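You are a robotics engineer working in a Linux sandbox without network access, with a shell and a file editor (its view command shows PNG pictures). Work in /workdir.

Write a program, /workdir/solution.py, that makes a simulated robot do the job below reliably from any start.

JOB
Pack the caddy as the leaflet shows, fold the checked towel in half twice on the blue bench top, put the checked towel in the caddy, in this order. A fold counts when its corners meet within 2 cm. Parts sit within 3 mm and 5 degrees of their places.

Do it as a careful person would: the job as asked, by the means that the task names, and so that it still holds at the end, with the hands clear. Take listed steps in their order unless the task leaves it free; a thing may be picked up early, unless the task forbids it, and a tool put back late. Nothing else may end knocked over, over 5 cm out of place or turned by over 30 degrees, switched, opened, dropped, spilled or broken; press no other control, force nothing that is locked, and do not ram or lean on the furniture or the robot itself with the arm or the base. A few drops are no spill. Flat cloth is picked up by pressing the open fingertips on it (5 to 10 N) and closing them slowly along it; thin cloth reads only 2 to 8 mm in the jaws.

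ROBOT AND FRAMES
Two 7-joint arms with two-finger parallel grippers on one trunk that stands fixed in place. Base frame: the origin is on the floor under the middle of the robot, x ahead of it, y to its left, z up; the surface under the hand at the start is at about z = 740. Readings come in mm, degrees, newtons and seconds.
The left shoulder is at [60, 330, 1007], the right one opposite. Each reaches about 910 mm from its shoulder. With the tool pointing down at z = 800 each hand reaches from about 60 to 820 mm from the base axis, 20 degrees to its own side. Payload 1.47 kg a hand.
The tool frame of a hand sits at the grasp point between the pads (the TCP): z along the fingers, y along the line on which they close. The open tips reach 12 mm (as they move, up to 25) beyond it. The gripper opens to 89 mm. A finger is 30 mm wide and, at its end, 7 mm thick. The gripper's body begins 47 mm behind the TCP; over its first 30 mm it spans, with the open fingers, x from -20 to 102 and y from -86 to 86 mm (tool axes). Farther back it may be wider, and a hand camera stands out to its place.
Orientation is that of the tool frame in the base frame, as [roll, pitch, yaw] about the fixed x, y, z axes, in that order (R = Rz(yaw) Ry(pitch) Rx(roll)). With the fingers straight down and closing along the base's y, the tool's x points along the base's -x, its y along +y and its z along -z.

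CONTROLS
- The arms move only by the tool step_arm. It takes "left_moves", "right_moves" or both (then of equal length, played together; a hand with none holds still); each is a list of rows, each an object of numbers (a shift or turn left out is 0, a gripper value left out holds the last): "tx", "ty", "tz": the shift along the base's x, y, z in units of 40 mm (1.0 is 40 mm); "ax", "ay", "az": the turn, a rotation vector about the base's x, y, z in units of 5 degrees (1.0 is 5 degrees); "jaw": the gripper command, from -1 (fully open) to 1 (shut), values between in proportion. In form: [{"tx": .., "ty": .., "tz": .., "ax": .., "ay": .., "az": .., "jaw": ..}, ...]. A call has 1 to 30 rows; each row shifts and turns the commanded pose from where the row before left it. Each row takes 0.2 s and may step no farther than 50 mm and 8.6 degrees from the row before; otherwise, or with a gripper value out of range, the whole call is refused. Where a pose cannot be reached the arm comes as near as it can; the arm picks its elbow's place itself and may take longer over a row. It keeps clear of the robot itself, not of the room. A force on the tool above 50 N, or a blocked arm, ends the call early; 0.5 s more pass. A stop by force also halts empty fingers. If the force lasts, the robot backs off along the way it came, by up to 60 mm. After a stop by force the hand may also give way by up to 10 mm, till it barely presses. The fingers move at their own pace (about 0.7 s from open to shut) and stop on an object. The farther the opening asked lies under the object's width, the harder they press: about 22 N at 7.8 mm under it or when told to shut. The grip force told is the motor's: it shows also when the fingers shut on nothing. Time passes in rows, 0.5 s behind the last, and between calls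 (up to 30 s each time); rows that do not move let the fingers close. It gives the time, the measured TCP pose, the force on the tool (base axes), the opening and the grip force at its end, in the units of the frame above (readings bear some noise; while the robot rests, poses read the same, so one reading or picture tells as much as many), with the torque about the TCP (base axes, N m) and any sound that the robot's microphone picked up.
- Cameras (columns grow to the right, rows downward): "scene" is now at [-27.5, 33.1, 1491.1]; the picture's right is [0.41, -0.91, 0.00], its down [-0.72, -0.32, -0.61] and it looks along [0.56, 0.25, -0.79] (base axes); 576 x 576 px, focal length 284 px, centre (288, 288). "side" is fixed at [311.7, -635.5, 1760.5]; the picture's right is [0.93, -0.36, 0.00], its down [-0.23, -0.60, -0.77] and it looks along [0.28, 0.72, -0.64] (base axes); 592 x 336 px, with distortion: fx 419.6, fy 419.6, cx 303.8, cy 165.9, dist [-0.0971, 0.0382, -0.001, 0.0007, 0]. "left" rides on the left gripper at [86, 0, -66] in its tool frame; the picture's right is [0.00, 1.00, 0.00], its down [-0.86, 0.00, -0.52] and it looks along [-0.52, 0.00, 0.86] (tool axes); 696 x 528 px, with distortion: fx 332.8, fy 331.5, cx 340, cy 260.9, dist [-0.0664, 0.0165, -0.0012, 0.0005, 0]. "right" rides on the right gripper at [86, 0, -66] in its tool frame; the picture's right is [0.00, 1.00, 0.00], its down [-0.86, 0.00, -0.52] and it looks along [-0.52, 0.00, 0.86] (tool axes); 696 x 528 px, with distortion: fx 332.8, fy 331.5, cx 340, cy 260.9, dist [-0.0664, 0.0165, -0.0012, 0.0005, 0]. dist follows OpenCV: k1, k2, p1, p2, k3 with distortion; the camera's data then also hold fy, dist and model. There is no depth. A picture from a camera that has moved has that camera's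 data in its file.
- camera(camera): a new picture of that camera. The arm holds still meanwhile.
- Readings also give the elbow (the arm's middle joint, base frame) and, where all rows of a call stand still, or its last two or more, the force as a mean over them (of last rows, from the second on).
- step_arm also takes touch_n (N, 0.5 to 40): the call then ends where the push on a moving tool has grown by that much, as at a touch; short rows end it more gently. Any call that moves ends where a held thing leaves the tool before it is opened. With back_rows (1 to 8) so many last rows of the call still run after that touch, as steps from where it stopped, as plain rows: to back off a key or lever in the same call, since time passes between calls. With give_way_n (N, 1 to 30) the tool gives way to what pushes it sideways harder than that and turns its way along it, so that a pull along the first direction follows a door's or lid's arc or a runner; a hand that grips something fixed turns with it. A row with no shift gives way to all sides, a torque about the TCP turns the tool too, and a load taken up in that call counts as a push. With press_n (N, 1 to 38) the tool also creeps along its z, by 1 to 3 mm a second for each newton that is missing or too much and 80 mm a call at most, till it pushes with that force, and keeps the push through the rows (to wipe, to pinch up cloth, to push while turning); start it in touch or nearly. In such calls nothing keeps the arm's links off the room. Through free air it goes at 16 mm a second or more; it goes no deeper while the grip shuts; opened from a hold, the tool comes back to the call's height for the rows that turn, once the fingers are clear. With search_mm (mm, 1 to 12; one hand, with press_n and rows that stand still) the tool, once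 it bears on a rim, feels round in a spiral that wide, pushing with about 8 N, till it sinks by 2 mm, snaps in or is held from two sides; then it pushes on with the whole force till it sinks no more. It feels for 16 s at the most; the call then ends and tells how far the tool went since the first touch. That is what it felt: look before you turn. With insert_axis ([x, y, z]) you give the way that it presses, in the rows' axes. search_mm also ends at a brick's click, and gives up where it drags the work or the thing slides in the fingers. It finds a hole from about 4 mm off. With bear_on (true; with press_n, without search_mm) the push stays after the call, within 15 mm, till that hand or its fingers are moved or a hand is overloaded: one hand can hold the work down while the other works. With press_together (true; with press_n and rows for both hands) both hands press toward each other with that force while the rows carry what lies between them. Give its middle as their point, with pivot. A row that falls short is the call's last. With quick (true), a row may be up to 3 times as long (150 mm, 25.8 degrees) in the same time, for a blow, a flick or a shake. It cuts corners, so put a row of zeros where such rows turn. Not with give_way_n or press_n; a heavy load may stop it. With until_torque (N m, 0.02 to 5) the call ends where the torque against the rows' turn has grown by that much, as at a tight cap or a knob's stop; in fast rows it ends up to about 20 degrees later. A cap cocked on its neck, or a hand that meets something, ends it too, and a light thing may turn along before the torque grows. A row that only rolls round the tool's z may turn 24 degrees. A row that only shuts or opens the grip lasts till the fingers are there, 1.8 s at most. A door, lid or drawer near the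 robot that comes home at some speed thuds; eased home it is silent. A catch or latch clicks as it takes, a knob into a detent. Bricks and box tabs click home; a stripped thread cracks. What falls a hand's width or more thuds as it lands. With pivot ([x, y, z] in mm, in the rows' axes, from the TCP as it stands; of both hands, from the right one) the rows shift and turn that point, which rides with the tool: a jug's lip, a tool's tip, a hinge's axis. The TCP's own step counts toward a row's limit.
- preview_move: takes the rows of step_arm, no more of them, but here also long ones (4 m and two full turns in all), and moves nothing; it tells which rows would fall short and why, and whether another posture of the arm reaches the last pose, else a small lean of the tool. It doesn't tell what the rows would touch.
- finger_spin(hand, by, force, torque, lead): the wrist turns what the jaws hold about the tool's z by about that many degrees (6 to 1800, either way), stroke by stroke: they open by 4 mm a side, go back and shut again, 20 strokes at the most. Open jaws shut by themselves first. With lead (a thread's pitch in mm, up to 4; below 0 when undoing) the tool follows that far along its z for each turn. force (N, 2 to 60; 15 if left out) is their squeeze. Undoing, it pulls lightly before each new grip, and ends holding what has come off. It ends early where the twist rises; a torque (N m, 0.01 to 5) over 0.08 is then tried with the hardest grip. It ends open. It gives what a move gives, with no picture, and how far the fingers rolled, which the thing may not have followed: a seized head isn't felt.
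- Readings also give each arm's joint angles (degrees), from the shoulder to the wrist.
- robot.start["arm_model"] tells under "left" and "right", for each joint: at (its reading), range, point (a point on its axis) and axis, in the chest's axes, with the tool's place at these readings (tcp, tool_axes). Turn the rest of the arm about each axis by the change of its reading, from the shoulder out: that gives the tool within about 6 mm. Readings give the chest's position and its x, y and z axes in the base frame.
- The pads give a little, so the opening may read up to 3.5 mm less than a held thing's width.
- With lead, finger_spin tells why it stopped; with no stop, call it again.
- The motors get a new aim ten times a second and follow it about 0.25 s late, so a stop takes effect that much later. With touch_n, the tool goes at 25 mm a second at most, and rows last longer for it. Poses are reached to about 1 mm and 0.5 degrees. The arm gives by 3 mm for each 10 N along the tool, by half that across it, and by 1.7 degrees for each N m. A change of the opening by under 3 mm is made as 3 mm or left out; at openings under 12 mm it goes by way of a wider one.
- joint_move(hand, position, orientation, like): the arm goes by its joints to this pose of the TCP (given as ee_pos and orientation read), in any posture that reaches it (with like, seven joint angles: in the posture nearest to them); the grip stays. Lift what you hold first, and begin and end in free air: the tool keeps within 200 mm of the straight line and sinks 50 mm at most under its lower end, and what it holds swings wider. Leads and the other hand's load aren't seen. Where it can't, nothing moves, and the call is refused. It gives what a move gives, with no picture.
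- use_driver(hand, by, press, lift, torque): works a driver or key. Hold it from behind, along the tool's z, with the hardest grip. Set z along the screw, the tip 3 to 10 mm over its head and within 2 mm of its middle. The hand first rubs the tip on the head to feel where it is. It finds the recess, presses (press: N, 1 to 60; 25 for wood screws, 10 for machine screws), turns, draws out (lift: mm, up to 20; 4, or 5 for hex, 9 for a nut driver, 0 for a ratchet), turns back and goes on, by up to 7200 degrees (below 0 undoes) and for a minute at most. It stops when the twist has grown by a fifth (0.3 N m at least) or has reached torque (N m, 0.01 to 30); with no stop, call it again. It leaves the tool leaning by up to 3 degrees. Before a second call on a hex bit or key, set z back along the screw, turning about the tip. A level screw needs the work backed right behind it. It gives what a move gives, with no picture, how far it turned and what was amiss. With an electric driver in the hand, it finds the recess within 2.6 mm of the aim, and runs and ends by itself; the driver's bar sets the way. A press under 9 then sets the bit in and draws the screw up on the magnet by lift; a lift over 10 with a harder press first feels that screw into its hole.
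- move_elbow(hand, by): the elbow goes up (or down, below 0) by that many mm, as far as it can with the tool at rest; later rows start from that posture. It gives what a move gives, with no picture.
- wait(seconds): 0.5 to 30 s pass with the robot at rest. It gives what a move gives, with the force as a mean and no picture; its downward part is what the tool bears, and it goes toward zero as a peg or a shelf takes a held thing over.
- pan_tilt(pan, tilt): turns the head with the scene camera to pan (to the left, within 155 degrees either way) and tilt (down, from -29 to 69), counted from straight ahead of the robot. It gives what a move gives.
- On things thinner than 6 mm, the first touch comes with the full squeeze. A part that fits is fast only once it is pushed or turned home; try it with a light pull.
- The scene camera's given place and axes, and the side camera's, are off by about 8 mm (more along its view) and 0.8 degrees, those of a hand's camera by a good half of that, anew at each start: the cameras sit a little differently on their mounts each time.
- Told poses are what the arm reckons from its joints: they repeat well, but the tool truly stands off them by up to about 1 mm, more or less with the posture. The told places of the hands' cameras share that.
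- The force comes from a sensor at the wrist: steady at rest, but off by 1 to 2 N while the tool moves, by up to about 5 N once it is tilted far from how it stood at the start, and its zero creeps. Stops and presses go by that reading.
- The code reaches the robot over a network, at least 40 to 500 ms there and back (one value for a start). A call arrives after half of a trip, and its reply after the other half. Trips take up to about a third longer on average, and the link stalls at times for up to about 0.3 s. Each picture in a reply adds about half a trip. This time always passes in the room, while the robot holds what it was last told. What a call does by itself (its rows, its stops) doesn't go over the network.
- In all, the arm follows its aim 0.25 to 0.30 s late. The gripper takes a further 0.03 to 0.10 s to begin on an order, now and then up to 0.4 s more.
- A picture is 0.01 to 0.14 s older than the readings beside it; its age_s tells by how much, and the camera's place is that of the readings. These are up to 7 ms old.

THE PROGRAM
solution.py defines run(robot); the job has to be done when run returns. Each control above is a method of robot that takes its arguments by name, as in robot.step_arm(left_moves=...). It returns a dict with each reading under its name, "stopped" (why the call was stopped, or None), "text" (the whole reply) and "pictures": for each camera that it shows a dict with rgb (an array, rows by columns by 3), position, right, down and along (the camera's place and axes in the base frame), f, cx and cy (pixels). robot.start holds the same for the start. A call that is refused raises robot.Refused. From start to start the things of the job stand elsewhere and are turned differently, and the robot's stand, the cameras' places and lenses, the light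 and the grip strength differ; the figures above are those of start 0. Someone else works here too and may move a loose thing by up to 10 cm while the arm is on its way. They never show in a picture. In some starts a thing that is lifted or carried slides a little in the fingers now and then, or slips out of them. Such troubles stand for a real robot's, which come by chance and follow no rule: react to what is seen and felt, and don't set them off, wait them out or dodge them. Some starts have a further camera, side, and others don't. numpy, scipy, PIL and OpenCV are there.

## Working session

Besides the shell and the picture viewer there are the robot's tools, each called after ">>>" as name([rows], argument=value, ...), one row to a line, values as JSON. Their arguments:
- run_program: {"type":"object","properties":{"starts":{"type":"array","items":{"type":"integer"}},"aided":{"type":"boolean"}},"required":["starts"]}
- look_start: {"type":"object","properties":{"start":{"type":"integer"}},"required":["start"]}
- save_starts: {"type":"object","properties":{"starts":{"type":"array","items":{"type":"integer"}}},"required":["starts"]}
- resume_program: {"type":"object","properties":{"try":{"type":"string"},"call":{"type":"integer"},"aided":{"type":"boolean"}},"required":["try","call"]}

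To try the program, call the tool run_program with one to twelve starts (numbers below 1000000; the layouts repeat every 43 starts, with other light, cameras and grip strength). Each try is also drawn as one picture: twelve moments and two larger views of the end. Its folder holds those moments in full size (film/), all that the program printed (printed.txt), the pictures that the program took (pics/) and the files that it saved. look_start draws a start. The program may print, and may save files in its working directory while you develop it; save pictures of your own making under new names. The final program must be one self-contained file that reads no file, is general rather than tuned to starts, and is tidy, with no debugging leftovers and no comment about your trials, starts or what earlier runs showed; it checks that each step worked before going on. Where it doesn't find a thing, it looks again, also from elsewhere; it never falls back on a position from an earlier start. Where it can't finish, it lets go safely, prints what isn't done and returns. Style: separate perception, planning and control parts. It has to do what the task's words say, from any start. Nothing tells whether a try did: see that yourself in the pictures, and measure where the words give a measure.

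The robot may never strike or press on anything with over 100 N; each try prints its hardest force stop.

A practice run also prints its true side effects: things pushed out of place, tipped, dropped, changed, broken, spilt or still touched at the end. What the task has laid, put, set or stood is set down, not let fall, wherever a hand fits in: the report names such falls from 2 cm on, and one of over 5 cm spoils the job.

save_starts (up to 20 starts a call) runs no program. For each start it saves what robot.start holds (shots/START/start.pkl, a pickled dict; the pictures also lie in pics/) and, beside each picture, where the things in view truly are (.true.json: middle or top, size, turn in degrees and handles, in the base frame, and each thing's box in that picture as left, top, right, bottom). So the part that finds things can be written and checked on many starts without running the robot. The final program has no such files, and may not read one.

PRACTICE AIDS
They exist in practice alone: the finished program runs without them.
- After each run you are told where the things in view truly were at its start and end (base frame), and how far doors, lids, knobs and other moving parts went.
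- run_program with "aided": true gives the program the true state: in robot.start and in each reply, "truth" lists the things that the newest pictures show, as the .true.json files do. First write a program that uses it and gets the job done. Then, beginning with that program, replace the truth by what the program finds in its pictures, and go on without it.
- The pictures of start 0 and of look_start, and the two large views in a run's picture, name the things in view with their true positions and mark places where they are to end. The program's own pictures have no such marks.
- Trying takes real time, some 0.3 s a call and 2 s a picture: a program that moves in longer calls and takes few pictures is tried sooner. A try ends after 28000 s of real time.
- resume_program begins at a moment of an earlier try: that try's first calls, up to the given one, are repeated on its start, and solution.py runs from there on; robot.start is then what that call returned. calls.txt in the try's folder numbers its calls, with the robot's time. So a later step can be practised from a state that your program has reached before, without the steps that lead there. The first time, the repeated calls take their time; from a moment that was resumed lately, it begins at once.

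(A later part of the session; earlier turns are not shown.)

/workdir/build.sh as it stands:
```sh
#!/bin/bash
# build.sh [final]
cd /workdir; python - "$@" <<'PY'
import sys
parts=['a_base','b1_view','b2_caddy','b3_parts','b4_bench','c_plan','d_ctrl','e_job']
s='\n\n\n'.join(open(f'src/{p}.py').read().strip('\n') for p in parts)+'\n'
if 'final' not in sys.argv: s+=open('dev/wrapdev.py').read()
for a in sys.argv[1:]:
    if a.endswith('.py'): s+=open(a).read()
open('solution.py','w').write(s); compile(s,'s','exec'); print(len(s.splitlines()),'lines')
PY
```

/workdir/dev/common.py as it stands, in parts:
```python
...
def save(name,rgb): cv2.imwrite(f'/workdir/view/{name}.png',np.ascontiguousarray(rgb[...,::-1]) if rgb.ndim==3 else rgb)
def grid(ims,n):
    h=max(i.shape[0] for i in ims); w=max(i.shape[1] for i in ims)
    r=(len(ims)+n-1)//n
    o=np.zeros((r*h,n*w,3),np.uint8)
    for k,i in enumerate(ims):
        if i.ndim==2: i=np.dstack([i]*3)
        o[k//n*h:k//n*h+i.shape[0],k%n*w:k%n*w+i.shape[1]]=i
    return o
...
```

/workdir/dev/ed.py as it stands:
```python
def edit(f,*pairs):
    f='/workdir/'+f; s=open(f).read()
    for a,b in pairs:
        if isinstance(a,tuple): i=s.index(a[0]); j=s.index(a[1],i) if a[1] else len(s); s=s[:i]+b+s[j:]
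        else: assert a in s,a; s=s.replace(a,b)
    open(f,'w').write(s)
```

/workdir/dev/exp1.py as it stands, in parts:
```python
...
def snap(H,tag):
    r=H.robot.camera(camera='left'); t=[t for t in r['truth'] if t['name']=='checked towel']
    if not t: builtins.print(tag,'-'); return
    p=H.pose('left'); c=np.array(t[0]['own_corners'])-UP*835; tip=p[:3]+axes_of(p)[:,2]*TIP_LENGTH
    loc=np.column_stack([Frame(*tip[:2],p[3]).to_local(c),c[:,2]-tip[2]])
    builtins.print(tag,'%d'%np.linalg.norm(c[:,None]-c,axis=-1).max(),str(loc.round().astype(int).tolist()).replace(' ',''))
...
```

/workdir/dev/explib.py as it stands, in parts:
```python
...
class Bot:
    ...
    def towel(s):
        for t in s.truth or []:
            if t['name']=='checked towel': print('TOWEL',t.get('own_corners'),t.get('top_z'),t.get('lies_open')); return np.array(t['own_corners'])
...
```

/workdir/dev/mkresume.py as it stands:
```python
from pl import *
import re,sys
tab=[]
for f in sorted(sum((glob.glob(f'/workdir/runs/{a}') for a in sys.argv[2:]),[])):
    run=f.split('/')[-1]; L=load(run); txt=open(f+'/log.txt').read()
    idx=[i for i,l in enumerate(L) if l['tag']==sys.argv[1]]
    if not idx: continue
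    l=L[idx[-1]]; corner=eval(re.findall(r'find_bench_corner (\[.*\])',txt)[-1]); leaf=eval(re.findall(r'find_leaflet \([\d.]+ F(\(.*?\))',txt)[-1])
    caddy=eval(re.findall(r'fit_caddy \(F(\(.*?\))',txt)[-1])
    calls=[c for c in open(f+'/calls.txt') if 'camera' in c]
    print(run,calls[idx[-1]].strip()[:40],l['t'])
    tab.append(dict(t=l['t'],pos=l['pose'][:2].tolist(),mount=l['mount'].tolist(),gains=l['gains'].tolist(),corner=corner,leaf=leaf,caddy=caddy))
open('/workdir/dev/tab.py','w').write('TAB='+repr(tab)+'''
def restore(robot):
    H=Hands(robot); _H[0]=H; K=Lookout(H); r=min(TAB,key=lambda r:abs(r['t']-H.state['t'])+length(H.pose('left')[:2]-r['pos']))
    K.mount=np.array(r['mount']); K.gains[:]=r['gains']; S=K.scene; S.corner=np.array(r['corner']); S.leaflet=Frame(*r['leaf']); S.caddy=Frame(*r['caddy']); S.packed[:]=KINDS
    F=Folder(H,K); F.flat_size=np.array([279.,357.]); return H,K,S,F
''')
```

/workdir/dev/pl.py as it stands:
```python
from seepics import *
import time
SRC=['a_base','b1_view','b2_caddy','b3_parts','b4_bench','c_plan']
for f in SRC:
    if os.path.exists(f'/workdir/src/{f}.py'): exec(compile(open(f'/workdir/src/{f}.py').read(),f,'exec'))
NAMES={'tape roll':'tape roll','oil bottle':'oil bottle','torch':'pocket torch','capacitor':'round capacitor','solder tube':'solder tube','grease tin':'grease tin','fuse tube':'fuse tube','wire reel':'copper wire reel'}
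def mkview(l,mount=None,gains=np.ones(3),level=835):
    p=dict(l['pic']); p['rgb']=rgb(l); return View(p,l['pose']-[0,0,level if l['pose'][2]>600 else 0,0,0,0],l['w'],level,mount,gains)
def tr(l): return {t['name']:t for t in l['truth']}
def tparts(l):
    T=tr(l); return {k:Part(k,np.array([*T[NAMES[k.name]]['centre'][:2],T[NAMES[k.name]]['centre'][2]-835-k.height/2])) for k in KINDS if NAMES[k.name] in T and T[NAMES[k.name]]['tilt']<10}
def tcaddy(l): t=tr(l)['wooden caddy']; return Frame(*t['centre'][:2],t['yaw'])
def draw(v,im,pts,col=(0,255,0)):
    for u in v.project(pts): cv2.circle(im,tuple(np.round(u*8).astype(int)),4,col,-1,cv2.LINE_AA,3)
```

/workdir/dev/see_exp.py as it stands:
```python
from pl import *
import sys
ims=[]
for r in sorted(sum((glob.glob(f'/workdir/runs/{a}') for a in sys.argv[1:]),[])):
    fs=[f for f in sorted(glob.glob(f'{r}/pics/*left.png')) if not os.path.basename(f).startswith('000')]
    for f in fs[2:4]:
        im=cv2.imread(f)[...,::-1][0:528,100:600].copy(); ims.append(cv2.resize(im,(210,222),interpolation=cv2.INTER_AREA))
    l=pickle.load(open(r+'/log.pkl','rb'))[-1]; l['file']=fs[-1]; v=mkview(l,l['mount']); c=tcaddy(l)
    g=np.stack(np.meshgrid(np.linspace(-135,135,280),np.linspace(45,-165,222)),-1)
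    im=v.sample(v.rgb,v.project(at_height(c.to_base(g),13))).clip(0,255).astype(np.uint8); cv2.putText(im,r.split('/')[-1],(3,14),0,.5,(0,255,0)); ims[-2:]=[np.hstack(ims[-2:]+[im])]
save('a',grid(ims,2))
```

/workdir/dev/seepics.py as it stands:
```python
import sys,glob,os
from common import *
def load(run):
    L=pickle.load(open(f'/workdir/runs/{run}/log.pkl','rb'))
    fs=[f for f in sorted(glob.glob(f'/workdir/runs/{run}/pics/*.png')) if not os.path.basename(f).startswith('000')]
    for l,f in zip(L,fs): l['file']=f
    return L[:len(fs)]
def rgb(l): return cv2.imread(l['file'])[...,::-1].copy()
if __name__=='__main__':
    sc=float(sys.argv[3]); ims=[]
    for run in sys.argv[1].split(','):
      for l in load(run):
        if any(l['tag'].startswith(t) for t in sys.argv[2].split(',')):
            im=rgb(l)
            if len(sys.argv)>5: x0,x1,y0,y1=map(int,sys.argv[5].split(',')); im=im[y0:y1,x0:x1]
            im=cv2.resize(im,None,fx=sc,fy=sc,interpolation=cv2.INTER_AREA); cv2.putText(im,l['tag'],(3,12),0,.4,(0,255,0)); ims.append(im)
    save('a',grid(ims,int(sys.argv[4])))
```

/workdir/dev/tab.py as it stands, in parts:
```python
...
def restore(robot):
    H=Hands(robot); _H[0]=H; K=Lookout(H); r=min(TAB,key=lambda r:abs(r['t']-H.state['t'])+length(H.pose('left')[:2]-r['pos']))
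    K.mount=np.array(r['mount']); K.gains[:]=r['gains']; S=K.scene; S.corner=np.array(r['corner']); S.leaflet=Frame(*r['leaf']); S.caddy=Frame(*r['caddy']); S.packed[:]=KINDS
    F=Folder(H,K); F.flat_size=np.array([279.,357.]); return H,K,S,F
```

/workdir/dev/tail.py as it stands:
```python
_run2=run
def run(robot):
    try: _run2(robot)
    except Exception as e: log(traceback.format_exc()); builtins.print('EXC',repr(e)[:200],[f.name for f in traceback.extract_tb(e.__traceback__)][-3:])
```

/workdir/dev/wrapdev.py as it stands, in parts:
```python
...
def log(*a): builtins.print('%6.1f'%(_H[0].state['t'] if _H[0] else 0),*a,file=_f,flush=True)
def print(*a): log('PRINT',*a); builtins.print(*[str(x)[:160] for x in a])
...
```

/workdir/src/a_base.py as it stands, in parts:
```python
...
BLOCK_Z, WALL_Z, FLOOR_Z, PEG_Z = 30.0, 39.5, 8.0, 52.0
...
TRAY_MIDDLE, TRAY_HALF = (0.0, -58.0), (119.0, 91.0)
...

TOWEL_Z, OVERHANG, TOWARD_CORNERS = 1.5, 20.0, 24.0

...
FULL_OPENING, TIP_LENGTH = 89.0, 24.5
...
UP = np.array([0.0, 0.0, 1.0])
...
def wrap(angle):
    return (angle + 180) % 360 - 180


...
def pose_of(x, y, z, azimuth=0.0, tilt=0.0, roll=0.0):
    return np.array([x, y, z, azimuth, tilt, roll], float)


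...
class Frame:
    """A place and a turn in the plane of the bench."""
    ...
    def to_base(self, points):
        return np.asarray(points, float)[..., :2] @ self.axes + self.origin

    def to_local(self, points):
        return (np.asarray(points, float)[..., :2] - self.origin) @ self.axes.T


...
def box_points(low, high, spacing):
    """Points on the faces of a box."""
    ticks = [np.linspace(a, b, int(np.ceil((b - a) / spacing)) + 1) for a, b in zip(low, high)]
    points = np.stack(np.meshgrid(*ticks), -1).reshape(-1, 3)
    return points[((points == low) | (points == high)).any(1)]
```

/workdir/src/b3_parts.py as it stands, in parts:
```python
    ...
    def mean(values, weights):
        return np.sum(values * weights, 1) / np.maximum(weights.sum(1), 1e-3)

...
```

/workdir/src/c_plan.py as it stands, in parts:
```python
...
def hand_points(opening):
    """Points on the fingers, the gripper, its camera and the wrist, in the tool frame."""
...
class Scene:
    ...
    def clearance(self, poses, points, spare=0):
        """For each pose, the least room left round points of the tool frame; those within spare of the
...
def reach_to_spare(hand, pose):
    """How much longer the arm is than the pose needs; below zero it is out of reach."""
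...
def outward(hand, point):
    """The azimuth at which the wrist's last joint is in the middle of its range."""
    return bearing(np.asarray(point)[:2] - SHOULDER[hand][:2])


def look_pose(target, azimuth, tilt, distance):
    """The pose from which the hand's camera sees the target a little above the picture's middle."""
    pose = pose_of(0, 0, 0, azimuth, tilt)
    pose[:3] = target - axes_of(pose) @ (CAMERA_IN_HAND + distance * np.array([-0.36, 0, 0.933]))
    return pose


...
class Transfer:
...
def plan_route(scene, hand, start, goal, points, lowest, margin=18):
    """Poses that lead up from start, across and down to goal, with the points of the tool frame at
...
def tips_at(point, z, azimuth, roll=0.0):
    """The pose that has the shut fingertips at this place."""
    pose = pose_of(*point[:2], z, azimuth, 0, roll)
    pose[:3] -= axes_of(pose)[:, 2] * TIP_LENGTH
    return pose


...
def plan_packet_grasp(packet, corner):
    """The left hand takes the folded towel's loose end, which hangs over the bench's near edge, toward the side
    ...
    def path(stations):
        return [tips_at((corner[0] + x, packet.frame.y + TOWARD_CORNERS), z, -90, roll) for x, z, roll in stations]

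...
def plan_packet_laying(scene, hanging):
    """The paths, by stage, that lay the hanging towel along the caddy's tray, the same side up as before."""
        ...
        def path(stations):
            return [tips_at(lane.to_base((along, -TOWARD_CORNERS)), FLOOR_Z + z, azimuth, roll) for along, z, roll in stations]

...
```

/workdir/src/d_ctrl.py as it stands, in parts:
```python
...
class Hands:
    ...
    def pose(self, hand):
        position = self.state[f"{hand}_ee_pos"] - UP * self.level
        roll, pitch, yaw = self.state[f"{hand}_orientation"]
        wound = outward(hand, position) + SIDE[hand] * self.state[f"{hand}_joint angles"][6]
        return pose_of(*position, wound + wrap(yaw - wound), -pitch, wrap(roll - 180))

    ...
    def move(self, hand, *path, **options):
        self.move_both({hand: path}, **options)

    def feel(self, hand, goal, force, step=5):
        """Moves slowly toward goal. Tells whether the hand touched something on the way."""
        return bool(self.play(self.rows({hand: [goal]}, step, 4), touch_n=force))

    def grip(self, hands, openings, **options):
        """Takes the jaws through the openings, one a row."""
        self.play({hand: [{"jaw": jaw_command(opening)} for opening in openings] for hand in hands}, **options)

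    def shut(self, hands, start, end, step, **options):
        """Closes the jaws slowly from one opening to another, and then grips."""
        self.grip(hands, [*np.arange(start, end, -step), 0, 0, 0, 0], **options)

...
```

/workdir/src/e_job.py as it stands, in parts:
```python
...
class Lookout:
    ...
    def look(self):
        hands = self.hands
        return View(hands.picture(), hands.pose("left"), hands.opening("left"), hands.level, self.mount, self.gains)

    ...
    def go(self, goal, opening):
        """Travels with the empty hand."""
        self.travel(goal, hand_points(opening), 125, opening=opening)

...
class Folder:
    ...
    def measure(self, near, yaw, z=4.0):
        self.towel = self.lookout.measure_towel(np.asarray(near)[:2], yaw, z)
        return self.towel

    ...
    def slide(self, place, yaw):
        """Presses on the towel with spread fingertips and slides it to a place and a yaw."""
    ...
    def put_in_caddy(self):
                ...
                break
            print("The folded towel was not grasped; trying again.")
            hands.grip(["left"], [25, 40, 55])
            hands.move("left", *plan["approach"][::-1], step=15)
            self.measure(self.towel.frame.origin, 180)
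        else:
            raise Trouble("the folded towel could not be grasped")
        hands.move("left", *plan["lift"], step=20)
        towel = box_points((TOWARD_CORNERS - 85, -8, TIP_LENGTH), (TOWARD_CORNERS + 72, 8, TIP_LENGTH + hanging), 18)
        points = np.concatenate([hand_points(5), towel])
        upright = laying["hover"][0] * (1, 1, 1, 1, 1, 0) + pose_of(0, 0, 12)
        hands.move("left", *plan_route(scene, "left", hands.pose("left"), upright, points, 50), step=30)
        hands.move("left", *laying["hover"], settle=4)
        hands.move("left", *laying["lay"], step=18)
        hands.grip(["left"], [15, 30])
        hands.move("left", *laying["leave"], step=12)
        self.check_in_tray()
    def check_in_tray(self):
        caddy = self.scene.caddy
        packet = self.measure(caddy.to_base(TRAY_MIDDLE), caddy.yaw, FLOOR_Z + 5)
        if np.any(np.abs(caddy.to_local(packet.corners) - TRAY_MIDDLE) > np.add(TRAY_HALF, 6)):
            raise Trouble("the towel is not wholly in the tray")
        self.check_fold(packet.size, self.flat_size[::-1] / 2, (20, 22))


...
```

View /workdir/view/a.png

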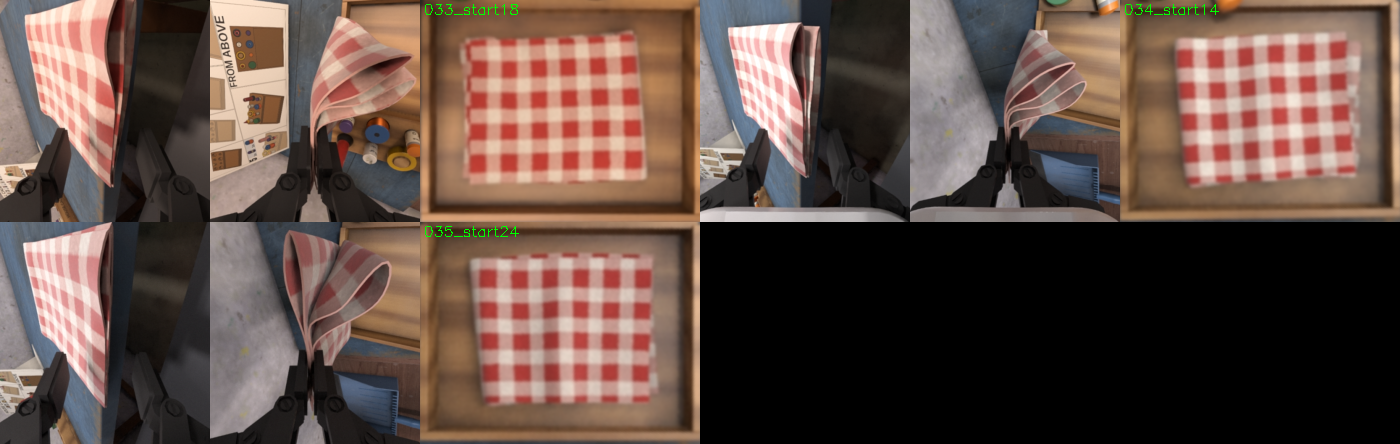

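```bash
cd /workdir/dev; cat > exp2.py <<'EOF'
def run(robot):
    H,K,S,F=restore(robot); r=H.robot.camera(camera='left'); T={t['name']:t for t in r['truth']}
    S.caddy=Frame(*T['wooden caddy']['centre'][:2],T['wooden caddy']['yaw']); c=np.array(T['checked towel']['own_corners']).mean(0)-UP*835
    for az,tilt in ((70,35),(20,50)):
        try: K.go(look_pose(c,az,tilt,190),89); K.look()
        except Trouble as e: builtins.print(e)
    loc=S.caddy.to_local(c); p=S.caddy.to_base(loc-np.sign(loc-TRAY_MIDDLE)*(10,16)); az=S.caddy.yaw+90
    K.go(tips_at(p,60,az),0); H.feel('left',tips_at(p,FLOOR_Z,az),2,step=3); snap(H,'pat'); H.move('left',tips_at(p,110,az),step=15); snap(H,'after')
    K.go(look_pose(c,70,35,190),89); K.look()
EOF
cd ..; ./build.sh dev/tab.py dev/exp1.py dev/exp2.py dev/tail.py; tail -2 runs/034_start14/calls.txt
```

```text
1797 lines
242 566.7 s step_arm
243 566.9 s camera
```

>>> resume_program(try="034_start14", call=243, aided=true)

```text
start 14: the program ran to its end; ended at 597 s after 14 calls; force stops 0; side effects: none; picture: runs/036_start14/film.png
truly, at the start (base frame, mm): wooden caddy middle [439.0, 640.0, 861.0], turned -108.0 degrees; oil bottle middle [406.0, -31.0, 890.0], turned -171.0 degrees; tape roll middle [703.0, 340.0, 844.0], turned 109.0 degrees; round capacitor middle [598.0, -7.0, 869.0], turned 70.0 degrees; pocket torch middle [586.0, 257.0, 890.0], turned -67.0 degrees; grease tin middle [698.0, 164.0, 858.0], turned 37.0 degrees; solder tube middle [658.0, 7.0, 872.0], turned -10.0 degrees; copper wire reel middle [604.0, 122.0, 860.0], turned 139.0 degrees; fuse tube middle [693.0, -64.0, 862.0], turned -13.0 degrees; checked towel middle [400.0, 236.0, 836.0], its own corners [[233.0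, 82.0, 836.0], [508.0, 39.0, 836.0], [559.0, 390.0, 836.0], [293.0, 434.0, 836.0]], 100% lying open; blue bench top top [635.0, 395.0, 835.0], turned -90.0 degrees; caddy top [384.0, 658.0, 843.0], turned -108.0 degrees; open fan base middle [590.0, -490.0, 775.0], turned -90.0 degrees
truly, at the end (base frame, mm): wooden caddy middle [433.0, 632.0, 861.0], turned -109.0 degrees; oil bottle middle [583.0, 682.0, 898.0], turned -91.0 degrees; tape roll middle [563.0, 621.0, 874.0], turned -176.0 degrees; round capacitor middle [544.0, 562.0, 877.0], turned 129.0 degrees; pocket torch middle [524.0, 504.0, 898.0], turned -36.0 degrees; grease tin middle [524.0, 702.0, 866.0], turned 17.0 degrees; solder tube middle [505.0, 650.0, 876.0], turned 98.0 degrees; copper wire reel middle [485.0, 580.0, 868.0], turned -77.0 degrees; fuse tube middle [465.0, 523.0, 870.0], turned 36.0 degrees; checked towel middle [373.0, 643.0, 849.0], its own corners [[292.0, 585.0, 858.0], [290.0, 587.0, 854.0], [287.0, 589.0, 850.0], [288.0, 585.0, 844.0]], 25% lying open; blue bench top top [635.0, 395.0, 835.0], turned -90.0 degrees; caddy top [378.0, 651.0, 843.0], turned -109.0 degrees; dustpan middle [10.0, 710.0, 832.0], turned 90.0 degrees; open fan base middle [590.0, -490.0, 775.0], turned -90.0 degrees
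the left hand did not get to its pose
pat 6 [[-16,-8,-6],[-18,-7,-6],[-20,-7,-8],[-19,-12,-9]]
after 14 [[-14,-10,-87],[-16,-8,-91],[-20,-8,-95],[-18,-11,-101]]
```

```bash
cd /workdir/dev; ./py - <<'EOF'
from pl import *
fs=[f for f in sorted(glob.glob('/workdir/runs/036*/pics/*left.png')) if not os.path.basename(f).startswith('000')]
save('a',grid([cv2.imread(f)[60:360,130:580,::-1].copy() for f in (fs[1],fs[2],fs[-1])],3))
EOF
```

```text
(no output)
```

View /workdir/view/a.png

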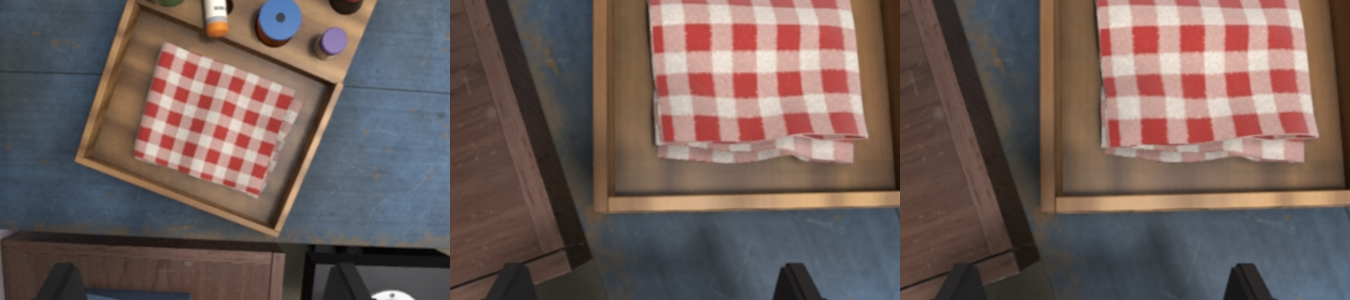

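```bash
cd /workdir/dev; ls; ./py mkresume.py put_in_caddy '026*' 025_start14 025_start17; cat > exp3.py <<'EOF'
def bring_to_edge(self):
    corner = self.scene.corner
    for _ in range(5):
        frame, size = self.towel.frame, self.towel.size
        place = np.array([corner[0] - OVERHANG + size[0] / 2, max(60, corner[1] + 105)])
        turn = abs(wrap(0 - frame.yaw))
        if turn < 3 and abs(frame.x - place[0]) < 4 and abs(frame.y - place[1]) < 40: return
        self.slide(place + (60 * (turn > 20), 0), 0)
TOWARD_CORNERS=0
def run(robot):
    H,K,S,F=restore(robot); F.measure(S.corner+(175,250),90); snap(H,'start'); bring_to_edge(F)
    hanging=F.towel.size[0]-OVERHANG+2; laying=plan_packet_laying(S,hanging); plan=plan_packet_grasp(F.towel,S.corner)
    K.go(plan['approach'][0],55); H.move('left',*plan['approach'][1:]); H.move('left',*plan['grasp'],step=10)
    H.shut(['left'],47,10,8)
    H.move('left',*plan['lift'],step=20)
    points = np.concatenate([hand_points(5), box_points((-72, -8, TIP_LENGTH), (72, 8, TIP_LENGTH + hanging), 18)])
    upright = laying["hover"][0] * (1, 1, 1, 1, 1, 0) + pose_of(0, 0, 12)
    H.move("left", *plan_route(S, "left", H.pose("left"), upright, points, 50), step=30)
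    H.move("left", *laying["hover"], settle=4); snap(H,'hover')
    H.move("left", *laying["lay"], step=18); snap(H,'laid')
    H.grip(["left"], [15, 30])
    H.move("left", *laying["leave"], step=12); snap(H,'left')
    F.check_in_tray()
EOF
sed -i 's/for f in fs\[2:4\]/for f in fs[-4:-2]/' see_exp.py; cd ..; ./build.sh dev/tab.py dev/exp1.py dev/exp3.py dev/tail.py
```

```text
ba0.py
common.py
draw0.py
ed.py
exp1.py
exp2.py
exp_p1.py
exp_p2.py
exp_t2.py
exp_t3.py
exp_t4.py
exp_t5.py
exp_t6.py
exp_t7.py
exp_t8.py
explib.py
gains.pkl
keys.py
kin.py
knock.py
lastpics.py
lay.py
layouts.pkl
leaf.py
m0.npy
mkresume.py
mounts.pkl
multi.py
pl.py
post.py
py
see_exp.py
seepics.py
spread.py
t_bench.py
t_cad.py
t_col.py
t_dim.py
t_parts.py
t_parts2.py
t_plan.py
tab.py
tail.py
tow.py
tow2.py
v.py
wrapdev.py
025_start14 212 499.1 s camera 498.9
025_start17 156 388.6 s camera 388.4
026_start12 167 397.1 s camera 397.0
026_start14 149 361.9 s camera 361.7
026_start15 151 349.3 s camera 349.2
026_start16 187 425.7 s camera 425.7
026_start18 164 387.2 s camera 387.1
026_start20 156 424.0 s camera 423.8
026_start23 152 346.1 s camera 345.9
026_start24 178 417.9 s camera 417.8
1811 lines
```

>>> resume_program(try="025_start14", call=212, aided=true)

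```text
start 14: the program ran to its end; ended at 582 s after 31 calls; force stops 0; side effects: none; picture: runs/037_start14/film.png
truly, at the start (base frame, mm): wooden caddy middle [439.0, 640.0, 861.0], turned -108.0 degrees; oil bottle middle [406.0, -31.0, 890.0], turned -171.0 degrees; tape roll middle [703.0, 340.0, 844.0], turned 109.0 degrees; round capacitor middle [598.0, -7.0, 869.0], turned 70.0 degrees; pocket torch middle [586.0, 257.0, 890.0], turned -67.0 degrees; grease tin middle [698.0, 164.0, 858.0], turned 37.0 degrees; solder tube middle [658.0, 7.0, 872.0], turned -10.0 degrees; copper wire reel middle [604.0, 122.0, 860.0], turned 139.0 degrees; fuse tube middle [693.0, -64.0, 862.0], turned -13.0 degrees; checked towel middle [400.0, 236.0, 836.0], its own corners [[233.0, 82.0, 836.0], [508.0, 39.0, 836.0], [559.0, 390.0, 836.0], [293.0, 434.0, 836.0]], 100% lying open; blue bench top top [635.0, 395.0, 835.0], turned -90.0 degrees; caddy top [384.0, 658.0, 843.0], turned -108.0 degrees; open fan base middle [590.0, -490.0, 775.0], turned -90.0 degrees
truly, at the end (base frame, mm): wooden caddy middle [433.0, 632.0, 861.0], turned -109.0 degrees; oil bottle middle [583.0, 682.0, 898.0], turned -91.0 degrees; tape roll middle [563.0, 621.0, 874.0], turned -176.0 degrees; round capacitor middle [544.0, 562.0, 877.0], turned 129.0 degrees; pocket torch middle [524.0, 504.0, 898.0], turned -36.0 degrees; grease tin middle [524.0, 702.0, 866.0], turned 17.0 degrees; solder tube middle [505.0, 650.0, 876.0], turned 98.0 degrees; copper wire reel middle [485.0, 580.0, 868.0], turned -77.0 degrees; fuse tube middle [465.0, 523.0, 870.0], turned 36.0 degrees; checked towel middle [379.0, 649.0, 849.0], its own corners [[461.0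, 722.0, 848.0], [461.0, 723.0, 846.0], [464.0, 713.0, 846.0], [462.0, 710.0, 844.0]], 26% lying open; blue bench top top [635.0, 395.0, 835.0], turned -90.0 degrees; caddy top [378.0, 651.0, 843.0], turned -109.0 degrees; open fan base middle [590.0, -490.0, 775.0], turned -90.0 degrees
start 6 [[119,83,-283],[123,83,-285],[124,84,-286],[123,84,-288]]
hover 14 [[57,18,-152],[57,14,-160],[57,10,-164],[57,7,-161]]
laid 13 [[55,151,-7],[55,153,-9],[61,145,-9],[60,141,-11]]
left 13 [[56,182,-105],[55,183,-107],[61,175,-107],[60,171,-109]]
```

>>> resume_program(try="026_start24", call=178, aided=true)

```text
start 24: the program ran to its end; ended at 490 s after 31 calls; force stops 0; side effects: none; picture: runs/038_start24/film.png
truly, at the start (base frame, mm): wooden caddy middle [387.0, 586.0, 861.0], turned -106.0 degrees; oil bottle middle [744.0, -13.0, 890.0], turned 66.0 degrees; tape roll middle [687.0, 62.0, 844.0], turned -34.0 degrees; round capacitor middle [573.0, 227.0, 869.0], turned -159.0 degrees; pocket torch middle [516.0, 358.0, 890.0], turned -11.0 degrees; grease tin middle [688.0, 334.0, 858.0], turned -13.0 degrees; solder tube middle [363.0, -54.0, 872.0], turned 119.0 degrees; copper wire reel middle [536.0, 55.0, 860.0], turned 53.0 degrees; fuse tube middle [522.0, -56.0, 862.0], turned 87.0 degrees; checked towel middle [361.0, 145.0, 836.0], its own corners [[221.0, -33.0, 836.0], [500.0, -32.0, 836.0], [494.0, 322.0, 836.0], [224.0, 324.0, 836.0]], 99% lying open; blue bench top top [585.0, 345.0, 835.0], turned -90.0 degrees; caddy top [331.0, 602.0, 843.0], turned -106.0 degrees; caddy leaflet middle [716.0, 648.0, 968.0], turned -96.0 degrees
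truly, at the end (base frame, mm): wooden caddy middle [384.0, 584.0, 861.0], turned -106.0 degrees; oil bottle middle [530.0, 640.0, 898.0], turned 128.0 degrees; tape roll middle [514.0, 579.0, 874.0], turned -4.0 degrees; round capacitor middle [498.0, 519.0, 877.0], turned -114.0 degrees; pocket torch middle [481.0, 459.0, 898.0], turned 5.0 degrees; grease tin middle [472.0, 657.0, 866.0], turned -64.0 degrees; solder tube middle [454.0, 595.0, 880.0], turned 145.0 degrees; copper wire reel middle [438.0, 535.0, 868.0], turned -158.0 degrees; fuse tube middle [422.0, 475.0, 870.0], turned 152.0 degrees; checked towel middle [327.0, 591.0, 849.0], its own corners [[416.0, 662.0, 845.0], [415.0, 664.0, 844.0], [407.0, 650.0, 844.0], [407.0, 639.0, 844.0]], 26% lying open; blue bench top top [585.0, 345.0, 835.0], turned -90.0 degrees; caddy top [328.0, 599.0, 843.0], turned -106.0 degrees; open fan base middle [540.0, -540.0, 775.0], turned -90.0 degrees; run capacitor middle [481.0, -328.0, 749.0], turned -82.0 degrees
start 6 [[122,91,-282],[123,91,-284],[121,88,-285],[120,87,-287]]
hover 21 [[69,22,-152],[65,13,-160],[54,10,-162],[59,8,-158]]
laid 29 [[66,146,-10],[65,147,-11],[61,128,-11],[64,118,-11]]
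left 26 [[66,173,-108],[64,175,-109],[60,159,-109],[63,148,-109]]
```

```bash
cd /workdir/dev; ./py see_exp.py '037*' '038*'
```

```text
(no output)
```

View /workdir/view/a.png

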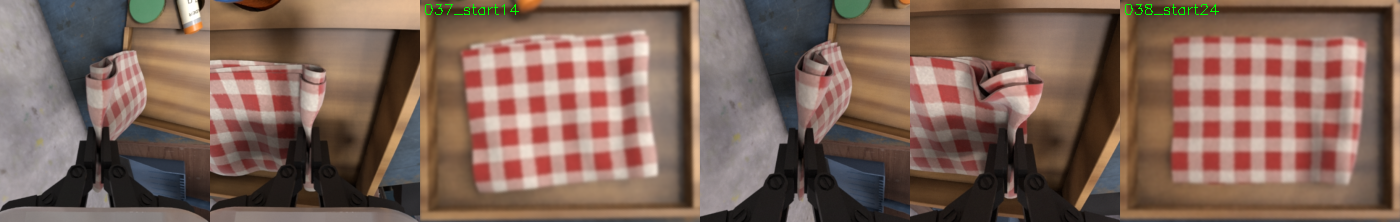

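```bash
cd /workdir/dev; ./py mkresume.py slide '026*' 025_start14 025_start17 >/dev/null; cat > exp4.py <<'EOF'
TOWARD_CORNERS=36
def plan_packet_laying(scene, hanging):
    middle, plans = scene.caddy.to_base(TRAY_MIDDLE), []
    ahead = outward("left", middle)
    for way in (scene.caddy.yaw, scene.caddy.yaw + 180):
        azimuth, lane = ahead + wrap(way + 90 - ahead), Frame(*middle, way)
        def path(stations):
            return [tips_at(lane.to_base((along, -TOWARD_CORNERS+4)), FLOOR_Z + z, azimuth, roll) for along, z, roll in stations]
        curve = [(-98 + 164 * gone, 14 + (hanging - 14) * high, 5 + 10 * min(1, 1.5 * high))
                 for gone, high in ((0, 1.05), (0.22, 0.9), (0.47, 0.7), (0.73, 0.42), (0.88, 0.2), (1, 0))]
        plan = {"hover": path([(-98, hanging + 45, 15)]), "lay": path(curve), "leave": path([(88, 16, 0), (92, 36, 0), (92, 110, 0)])}
        poses = sum(plan.values(), [])
        spare = min(reach_to_spare("left", pose) for pose in poses)
        room = scene.clearance(poses, hand_points(30), spare=1).min()
        if spare > 0 and abs(azimuth - ahead) < 150:
            plans.append((min(spare, 30) + 4 * min(room, 12) - 0.1 * abs(azimuth - ahead) - 8 * np.cos(np.radians(way - ahead)), plan))
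    return max(plans, key=lambda plan: plan[0])[1]
EOF
cd ..; ./build.sh dev/tab.py dev/exp1.py dev/exp4.py dev/tail.py
```

```text
1805 lines
```

>>> resume_program(try="025_start14", call=224, aided=true)

```text
start 14: the program ran to its end; ended at 572 s after 19 calls; force stops 0; side effects: none; picture: runs/039_start14/film.png
truly, at the start (base frame, mm): wooden caddy middle [439.0, 640.0, 861.0], turned -108.0 degrees; oil bottle middle [406.0, -31.0, 890.0], turned -171.0 degrees; tape roll middle [703.0, 340.0, 844.0], turned 109.0 degrees; round capacitor middle [598.0, -7.0, 869.0], turned 70.0 degrees; pocket torch middle [586.0, 257.0, 890.0], turned -67.0 degrees; grease tin middle [698.0, 164.0, 858.0], turned 37.0 degrees; solder tube middle [658.0, 7.0, 872.0], turned -10.0 degrees; copper wire reel middle [604.0, 122.0, 860.0], turned 139.0 degrees; fuse tube middle [693.0, -64.0, 862.0], turned -13.0 degrees; checked towel middle [400.0, 236.0, 836.0], its own corners [[233.0, 82.0, 836.0], [508.0, 39.0, 836.0], [559.0, 390.0, 836.0], [293.0, 434.0, 836.0]], 100% lying open; blue bench top top [635.0, 395.0, 835.0], turned -90.0 degrees; caddy top [384.0, 658.0, 843.0], turned -108.0 degrees; open fan base middle [590.0, -490.0, 775.0], turned -90.0 degrees
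truly, at the end (base frame, mm): wooden caddy middle [433.0, 632.0, 861.0], turned -109.0 degrees; oil bottle middle [583.0, 682.0, 898.0], turned -91.0 degrees; tape roll middle [563.0, 621.0, 874.0], turned -176.0 degrees; round capacitor middle [544.0, 562.0, 877.0], turned 129.0 degrees; pocket torch middle [524.0, 504.0, 898.0], turned -36.0 degrees; grease tin middle [524.0, 702.0, 866.0], turned 17.0 degrees; solder tube middle [505.0, 650.0, 876.0], turned 98.0 degrees; copper wire reel middle [485.0, 580.0, 868.0], turned -77.0 degrees; fuse tube middle [465.0, 523.0, 870.0], turned 36.0 degrees; checked towel middle [374.0, 646.0, 846.0], its own corners [[292.0, 582.0, 849.0], [289.0, 580.0, 847.0], [289.0, 578.0, 846.0], [289.0, 579.0, 844.0]], 27% lying open; blue bench top top [635.0, 395.0, 835.0], turned -90.0 degrees; caddy top [378.0, 651.0, 843.0], turned -109.0 degrees; open fan base middle [590.0, -490.0, 775.0], turned -90.0 degrees
pre 8 [[-28,-15,3],[-33,-15,1],[-33,-16,-1],[-33,-15,-4]]
hover 5 [[-29,-3,18],[-31,-5,18],[-32,-7,19],[-29,-7,16]]
laid 5 [[-28,1,20],[-31,-1,19],[-31,-2,21],[-30,-4,18]]
left 6 [[-29,0,-105],[-31,-2,-107],[-31,-4,-108],[-31,-3,-110]]
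```

>>> resume_program(try="026_start24", call=190, aided=true)

```text
start 24: the program ran to its end; ended at 481 s after 19 calls; force stops 0; side effects: none; picture: runs/040_start24/film.png
truly, at the start (base frame, mm): wooden caddy middle [387.0, 586.0, 861.0], turned -106.0 degrees; oil bottle middle [744.0, -13.0, 890.0], turned 66.0 degrees; tape roll middle [687.0, 62.0, 844.0], turned -34.0 degrees; round capacitor middle [573.0, 227.0, 869.0], turned -159.0 degrees; pocket torch middle [516.0, 358.0, 890.0], turned -11.0 degrees; grease tin middle [688.0, 334.0, 858.0], turned -13.0 degrees; solder tube middle [363.0, -54.0, 872.0], turned 119.0 degrees; copper wire reel middle [536.0, 55.0, 860.0], turned 53.0 degrees; fuse tube middle [522.0, -56.0, 862.0], turned 87.0 degrees; checked towel middle [361.0, 145.0, 836.0], its own corners [[221.0, -33.0, 836.0], [500.0, -32.0, 836.0], [494.0, 322.0, 836.0], [224.0, 324.0, 836.0]], 99% lying open; blue bench top top [585.0, 345.0, 835.0], turned -90.0 degrees; caddy top [331.0, 602.0, 843.0], turned -106.0 degrees; caddy leaflet middle [716.0, 648.0, 968.0], turned -96.0 degrees
truly, at the end (base frame, mm): wooden caddy middle [384.0, 584.0, 861.0], turned -106.0 degrees; oil bottle middle [530.0, 640.0, 898.0], turned 128.0 degrees; tape roll middle [514.0, 579.0, 874.0], turned -4.0 degrees; round capacitor middle [498.0, 519.0, 877.0], turned -114.0 degrees; pocket torch middle [481.0, 459.0, 898.0], turned 5.0 degrees; grease tin middle [472.0, 657.0, 866.0], turned -64.0 degrees; solder tube middle [454.0, 595.0, 880.0], turned 145.0 degrees; copper wire reel middle [438.0, 535.0, 868.0], turned -158.0 degrees; fuse tube middle [422.0, 475.0, 870.0], turned 152.0 degrees;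 checked towel middle [326.0, 594.0, 846.0], its own corners [[242.0, 527.0, 848.0], [242.0, 526.0, 846.0], [245.0, 525.0, 845.0], [247.0, 522.0, 844.0]], 27% lying open; blue bench top top [585.0, 345.0, 835.0], turned -90.0 degrees; caddy top [328.0, 599.0, 843.0], turned -106.0 degrees; open fan base middle [540.0, -540.0, 775.0], turned -90.0 degrees; run capacitor middle [481.0, -328.0, 749.0], turned -82.0 degrees
pre 6 [[-31,-15,4],[-32,-15,2],[-29,-12,1],[-29,-11,-1]]
hover 14 [[-30,5,21],[-34,-3,17],[-29,-4,13],[-28,-5,10]]
laid 14 [[-29,9,20],[-34,0,17],[-30,-2,14],[-28,-2,11]]
left 8 [[-32,-1,-105],[-31,-2,-107],[-28,-2,-108],[-25,-4,-109]]
```

>>> resume_program(try="026_start18", call=176, aided=true)

```text
start 18: the program ran to its end; ended at 455 s after 19 calls; force stops 0; side effects: none; picture: runs/041_start18/film.png
truly, at the start (base frame, mm): wooden caddy middle [343.0, 681.0, 861.0], turned 8.0 degrees; oil bottle middle [757.0, 406.0, 890.0], turned -26.0 degrees; tape roll middle [662.0, 218.0, 844.0], turned -93.0 degrees; round capacitor middle [634.0, 54.0, 869.0], turned -108.0 degrees; pocket torch middle [756.0, 475.0, 890.0], turned 48.0 degrees; grease tin middle [575.0, 444.0, 858.0], turned 21.0 degrees; solder tube middle [724.0, 162.0, 872.0], turned -112.0 degrees; copper wire reel middle [489.0, 26.0, 860.0], turned 6.0 degrees; fuse tube middle [554.0, 246.0, 862.0], turned 130.0 degrees; checked towel middle [336.0, 270.0, 836.0], its own corners [[197.0, 91.0, 836.0], [476.0, 94.0, 836.0], [467.0, 448.0, 836.0], [198.0, 448.0, 836.0]], 99% lying open; blue bench top top [585.0, 495.0, 835.0], turned -90.0 degrees; caddy top [351.0, 623.0, 843.0], turned 8.0 degrees
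truly, at the end (base frame, mm): wooden caddy middle [345.0, 677.0, 861.0], turned 8.0 degrees; oil bottle middle [235.0, 788.0, 898.0], turned 18.0 degrees; tape roll middle [298.0, 797.0, 874.0], turned -81.0 degrees; round capacitor middle [360.0, 805.0, 877.0], turned -33.0 degrees; pocket torch middle [421.0, 813.0, 898.0], turned 80.0 degrees; grease tin middle [244.0, 729.0, 866.0], turned 84.0 degrees; solder tube middle [306.0, 737.0, 880.0], turned -28.0 degrees; copper wire reel middle [368.0, 746.0, 868.0], turned 54.0 degrees; fuse tube middle [428.0, 754.0, 870.0], turned -161.0 degrees; checked towel middle [346.0, 618.0, 846.0], its own corners [[252.0, 666.0, 849.0], [251.0, 668.0, 847.0], [250.0, 669.0, 846.0], [250.0, 669.0, 844.0]], 26% lying open; blue bench top top [585.0, 495.0, 835.0], turned -90.0 degrees; caddy top [353.0, 619.0, 843.0], turned 8.0 degrees; open fan base middle [540.0, -390.0, 775.0], turned -90.0 degrees
pre 8 [[-29,-18,4],[-33,-17,1],[-34,-14,0],[-34,-14,-1]]
hover 13 [[-29,-3,20],[-31,-6,20],[-33,-6,16],[-29,-14,12]]
laid 15 [[-28,1,21],[-31,-2,21],[-33,-5,17],[-30,-12,13]]
left 6 [[-28,-2,-104],[-30,-2,-106],[-31,-3,-107],[-31,-3,-109]]
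```

```bash
cd /workdir/dev; ./py see_exp.py '039*' '040*' '041*'
```

```text
(no output)
```

View /workdir/view/a.png

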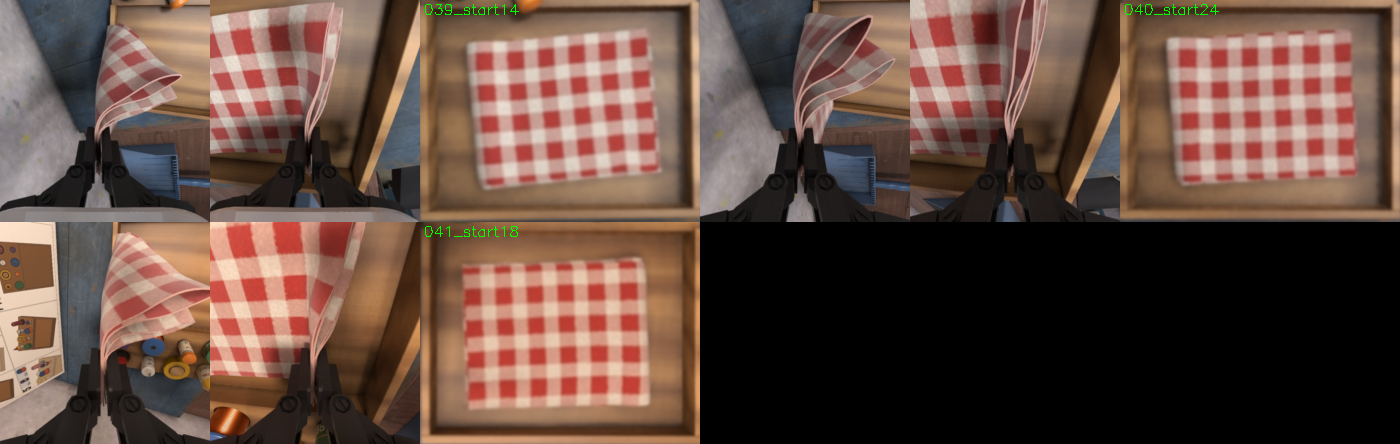

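```bash
cd /workdir/dev; cat > /tmp/e4.py <<'EOF'
from ed import edit
edit('src/a_base.py',('1.5, 20.0, 24.0','1.5, 20.0, 36.0'))
edit('src/c_plan.py',
(("            return [tips_at(lane.to_base","        poses = sum(plan"),
'''            return [tips_at(lane.to_base((along, 4 - TOWARD_CORNERS)), FLOOR_Z + z, azimuth, roll) for along, z, roll in stations]

        curve = [(-98 + 164 * gone, 14 + (hanging - 14) * high, 5 + 10 * min(1, 1.5 * high))
                 for gone, high in ((0, 1.05), (0.22, 0.9), (0.47, 0.7), (0.73, 0.42), (0.88, 0.2), (1, 0))]
        plan = {"hover": path([(-98, hanging + 45, 15)]), "lay": path(curve), "leave": path([(88, 16, 0), (92, 36, 0), (92, 110, 0)])}
'''))
edit('src/e_job.py',('box_points((TOWARD_CORNERS - 85, -8, TIP_LENGTH), (TOWARD_CORNERS + 72, 8, TIP_LENGTH + hanging), 18)','box_points((TOWARD_CORNERS - 90, -20, TIP_LENGTH), (TOWARD_CORNERS + 72, 20, TIP_LENGTH + hanging + 10), 20)'))
EOF
./py /tmp/e4.py; cat > seats.py <<'EOF'
import re,sys,glob,ast
import numpy as np
n=0;npush=0
for f in sorted(sum((glob.glob(f'/workdir/runs/{a}/log.txt') for a in sys.argv[1:]),[])):
    T=open(f).read().splitlines()
    P=lambda s:np.array(ast.literal_eval(re.search(r'(\[[^\]]*\]) F',s)[1])); Fo=lambda s:re.search(r'F (\[[^\]]*\])',s)[1]
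    for i,l in enumerate(T):
        if '> take' in l: k=l.split('(')[1][:4]
        if '> seat' in l: n+=1
        if 'search_mm' in l:
            npush+=1; M=[x for x in T[i-2:i+8] if ' . l ' in x]; j=M.index(l)
            a,b=P(M[j-1]),P(l); dt=float(l.split()[0])-float(M[j-1].split()[0])
            s='%s %s tilt %d dt %.0f moved %s F %s -> %s'%(f.split('/')[-2][2:],k,b[4],dt,(b-a)[:3].round(1),Fo(l),Fo(M[j+1]))
            if len(M)>j+3: s+=' rise %s'%(P(M[j+3])-P(M[j+2]))[:2].round(1)
            print(s)
print(n,npush)
EOF
./py seats.py '026*'
```

```text
6_start12 tape tilt 0 dt 18 moved [  2.5  -0.8 -21.2] F [-2.8, -1.0, 5.7] -> [-1.9, -1.2, 5.9] rise [0.  0.2]
6_start12 torc tilt 0 dt 19 moved [  3.5  -0.3 -21.5] F [-1.0, -0.6, 7.4] -> [-0.7, -0.8, 7.5] rise [-1.1 -1.5]
6_start12 capa tilt 0 dt 3 moved [ -1.7  -0.9 -21.5] F [0.0, 0.0, 0.5] -> [-0.1, -0.2, 0.5] rise [0.2 0.1]
6_start12 fuse tilt -30 dt 5 moved [  1.   -1.4 -21.7] F [0.5, 0.6, 1.0] -> [0.2, 0.4, 0.5] rise [-0.2  0.1]
6_start14 fuse tilt 16 dt 8 moved [-2.8  0.  -4.7] F [0.6, 0.0, 0.1] -> [0.7, -0.4, 0.4] rise [-0.6  0. ]
6_start15 torc tilt 0 dt 18 moved [  1.   -0.6 -21.3] F [-3.6, -3.1, 9.3] -> [-3.5, -1.3, 8.6] rise [-0.4  0.5]
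6_start16 capa tilt 14 dt 17 moved [ 0.  -2.8 -0.4] F [-1.5, 8.4, 7.3] -> [-1.5, 8.7, 7.0] rise [-0.4 -7.2]
6_start16 fuse tilt 1 dt 17 moved [-1.3 -1.9 -0.3] F [0.5, 2.4, 5.3] -> [0.6, 2.4, 5.0] rise [-1.4 -1.3]
6_start16 wire tilt -1 dt 18 moved [ -5.4   1.8 -15.9] F [3.2, 2.6, 2.1] -> [3.2, 2.5, 1.9] rise [-1.9 -0.9]
6_start18 oil  tilt 15 dt 17 moved [ 2.3 -1.9 -0.4] F [-2.5, 1.7, 5.1] -> [-2.3, 1.6, 5.1] rise [ 0.9 -2.4]
6_start18 sold tilt 14 dt 10 moved [ -0.4   0.5 -20.8] F [-0.4, -0.1, 1.6] -> [0.5, -0.4, 0.5] rise [0.  0.2]
6_start20 sold tilt -1 dt 18 moved [  2.   -0.2 -14.1] F [-8.0, 6.2, 6.7] -> [-8.1, 6.0, 6.8] rise [ 4.2 -5.1]
6_start20 grea tilt 15 dt 18 moved [ -8.1  -3.7 -15.3] F [0.5, -2.5, 8.4] -> [0.4, -2.5, 8.4] rise [-2.2  1.7]
6_start20 wire tilt 29 dt 18 moved [ -2.7  -2.1 -12.1] F [-1.8, -0.4, 6.7] -> [-1.8, -0.5, 7.0] rise [-0.8 -0.1]
6_start23 oil  tilt 0 dt 6 moved [  3.9  -0.1 -22.2] F [-0.2, 0.2, 0.5] -> [-0.3, 0.0, 0.7] rise [ 0.  -0.2]
6_start24 torc tilt 0 dt 3 moved [  1.2  -0.9 -21.7] F [-0.3, -0.6, 0.5] -> [-0.3, -0.4, 0.0] rise [-0.2 -0.2]
6_start24 sold tilt 0 dt 5 moved [  0.9  -1.7 -21.8] F [0.4, -0.1, 0.9] -> [-0.3, -0.6, 0.5] rise [-0.6  0.1]
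6_start24 grea tilt 42 dt 17 moved [-4.3 -1.9 -0.2] F [-0.7, -11.2, 8.1] -> [-0.1, -10.6, 7.9] rise [-3.1  7.6]
6_start24 fuse tilt 0 dt 17 moved [ 1.6  3.1 -0.1] F [-4.5, -13.2, 10.4] -> [-3.9, -12.6, 9.5] rise [-1.4  5.2]
69 19
```

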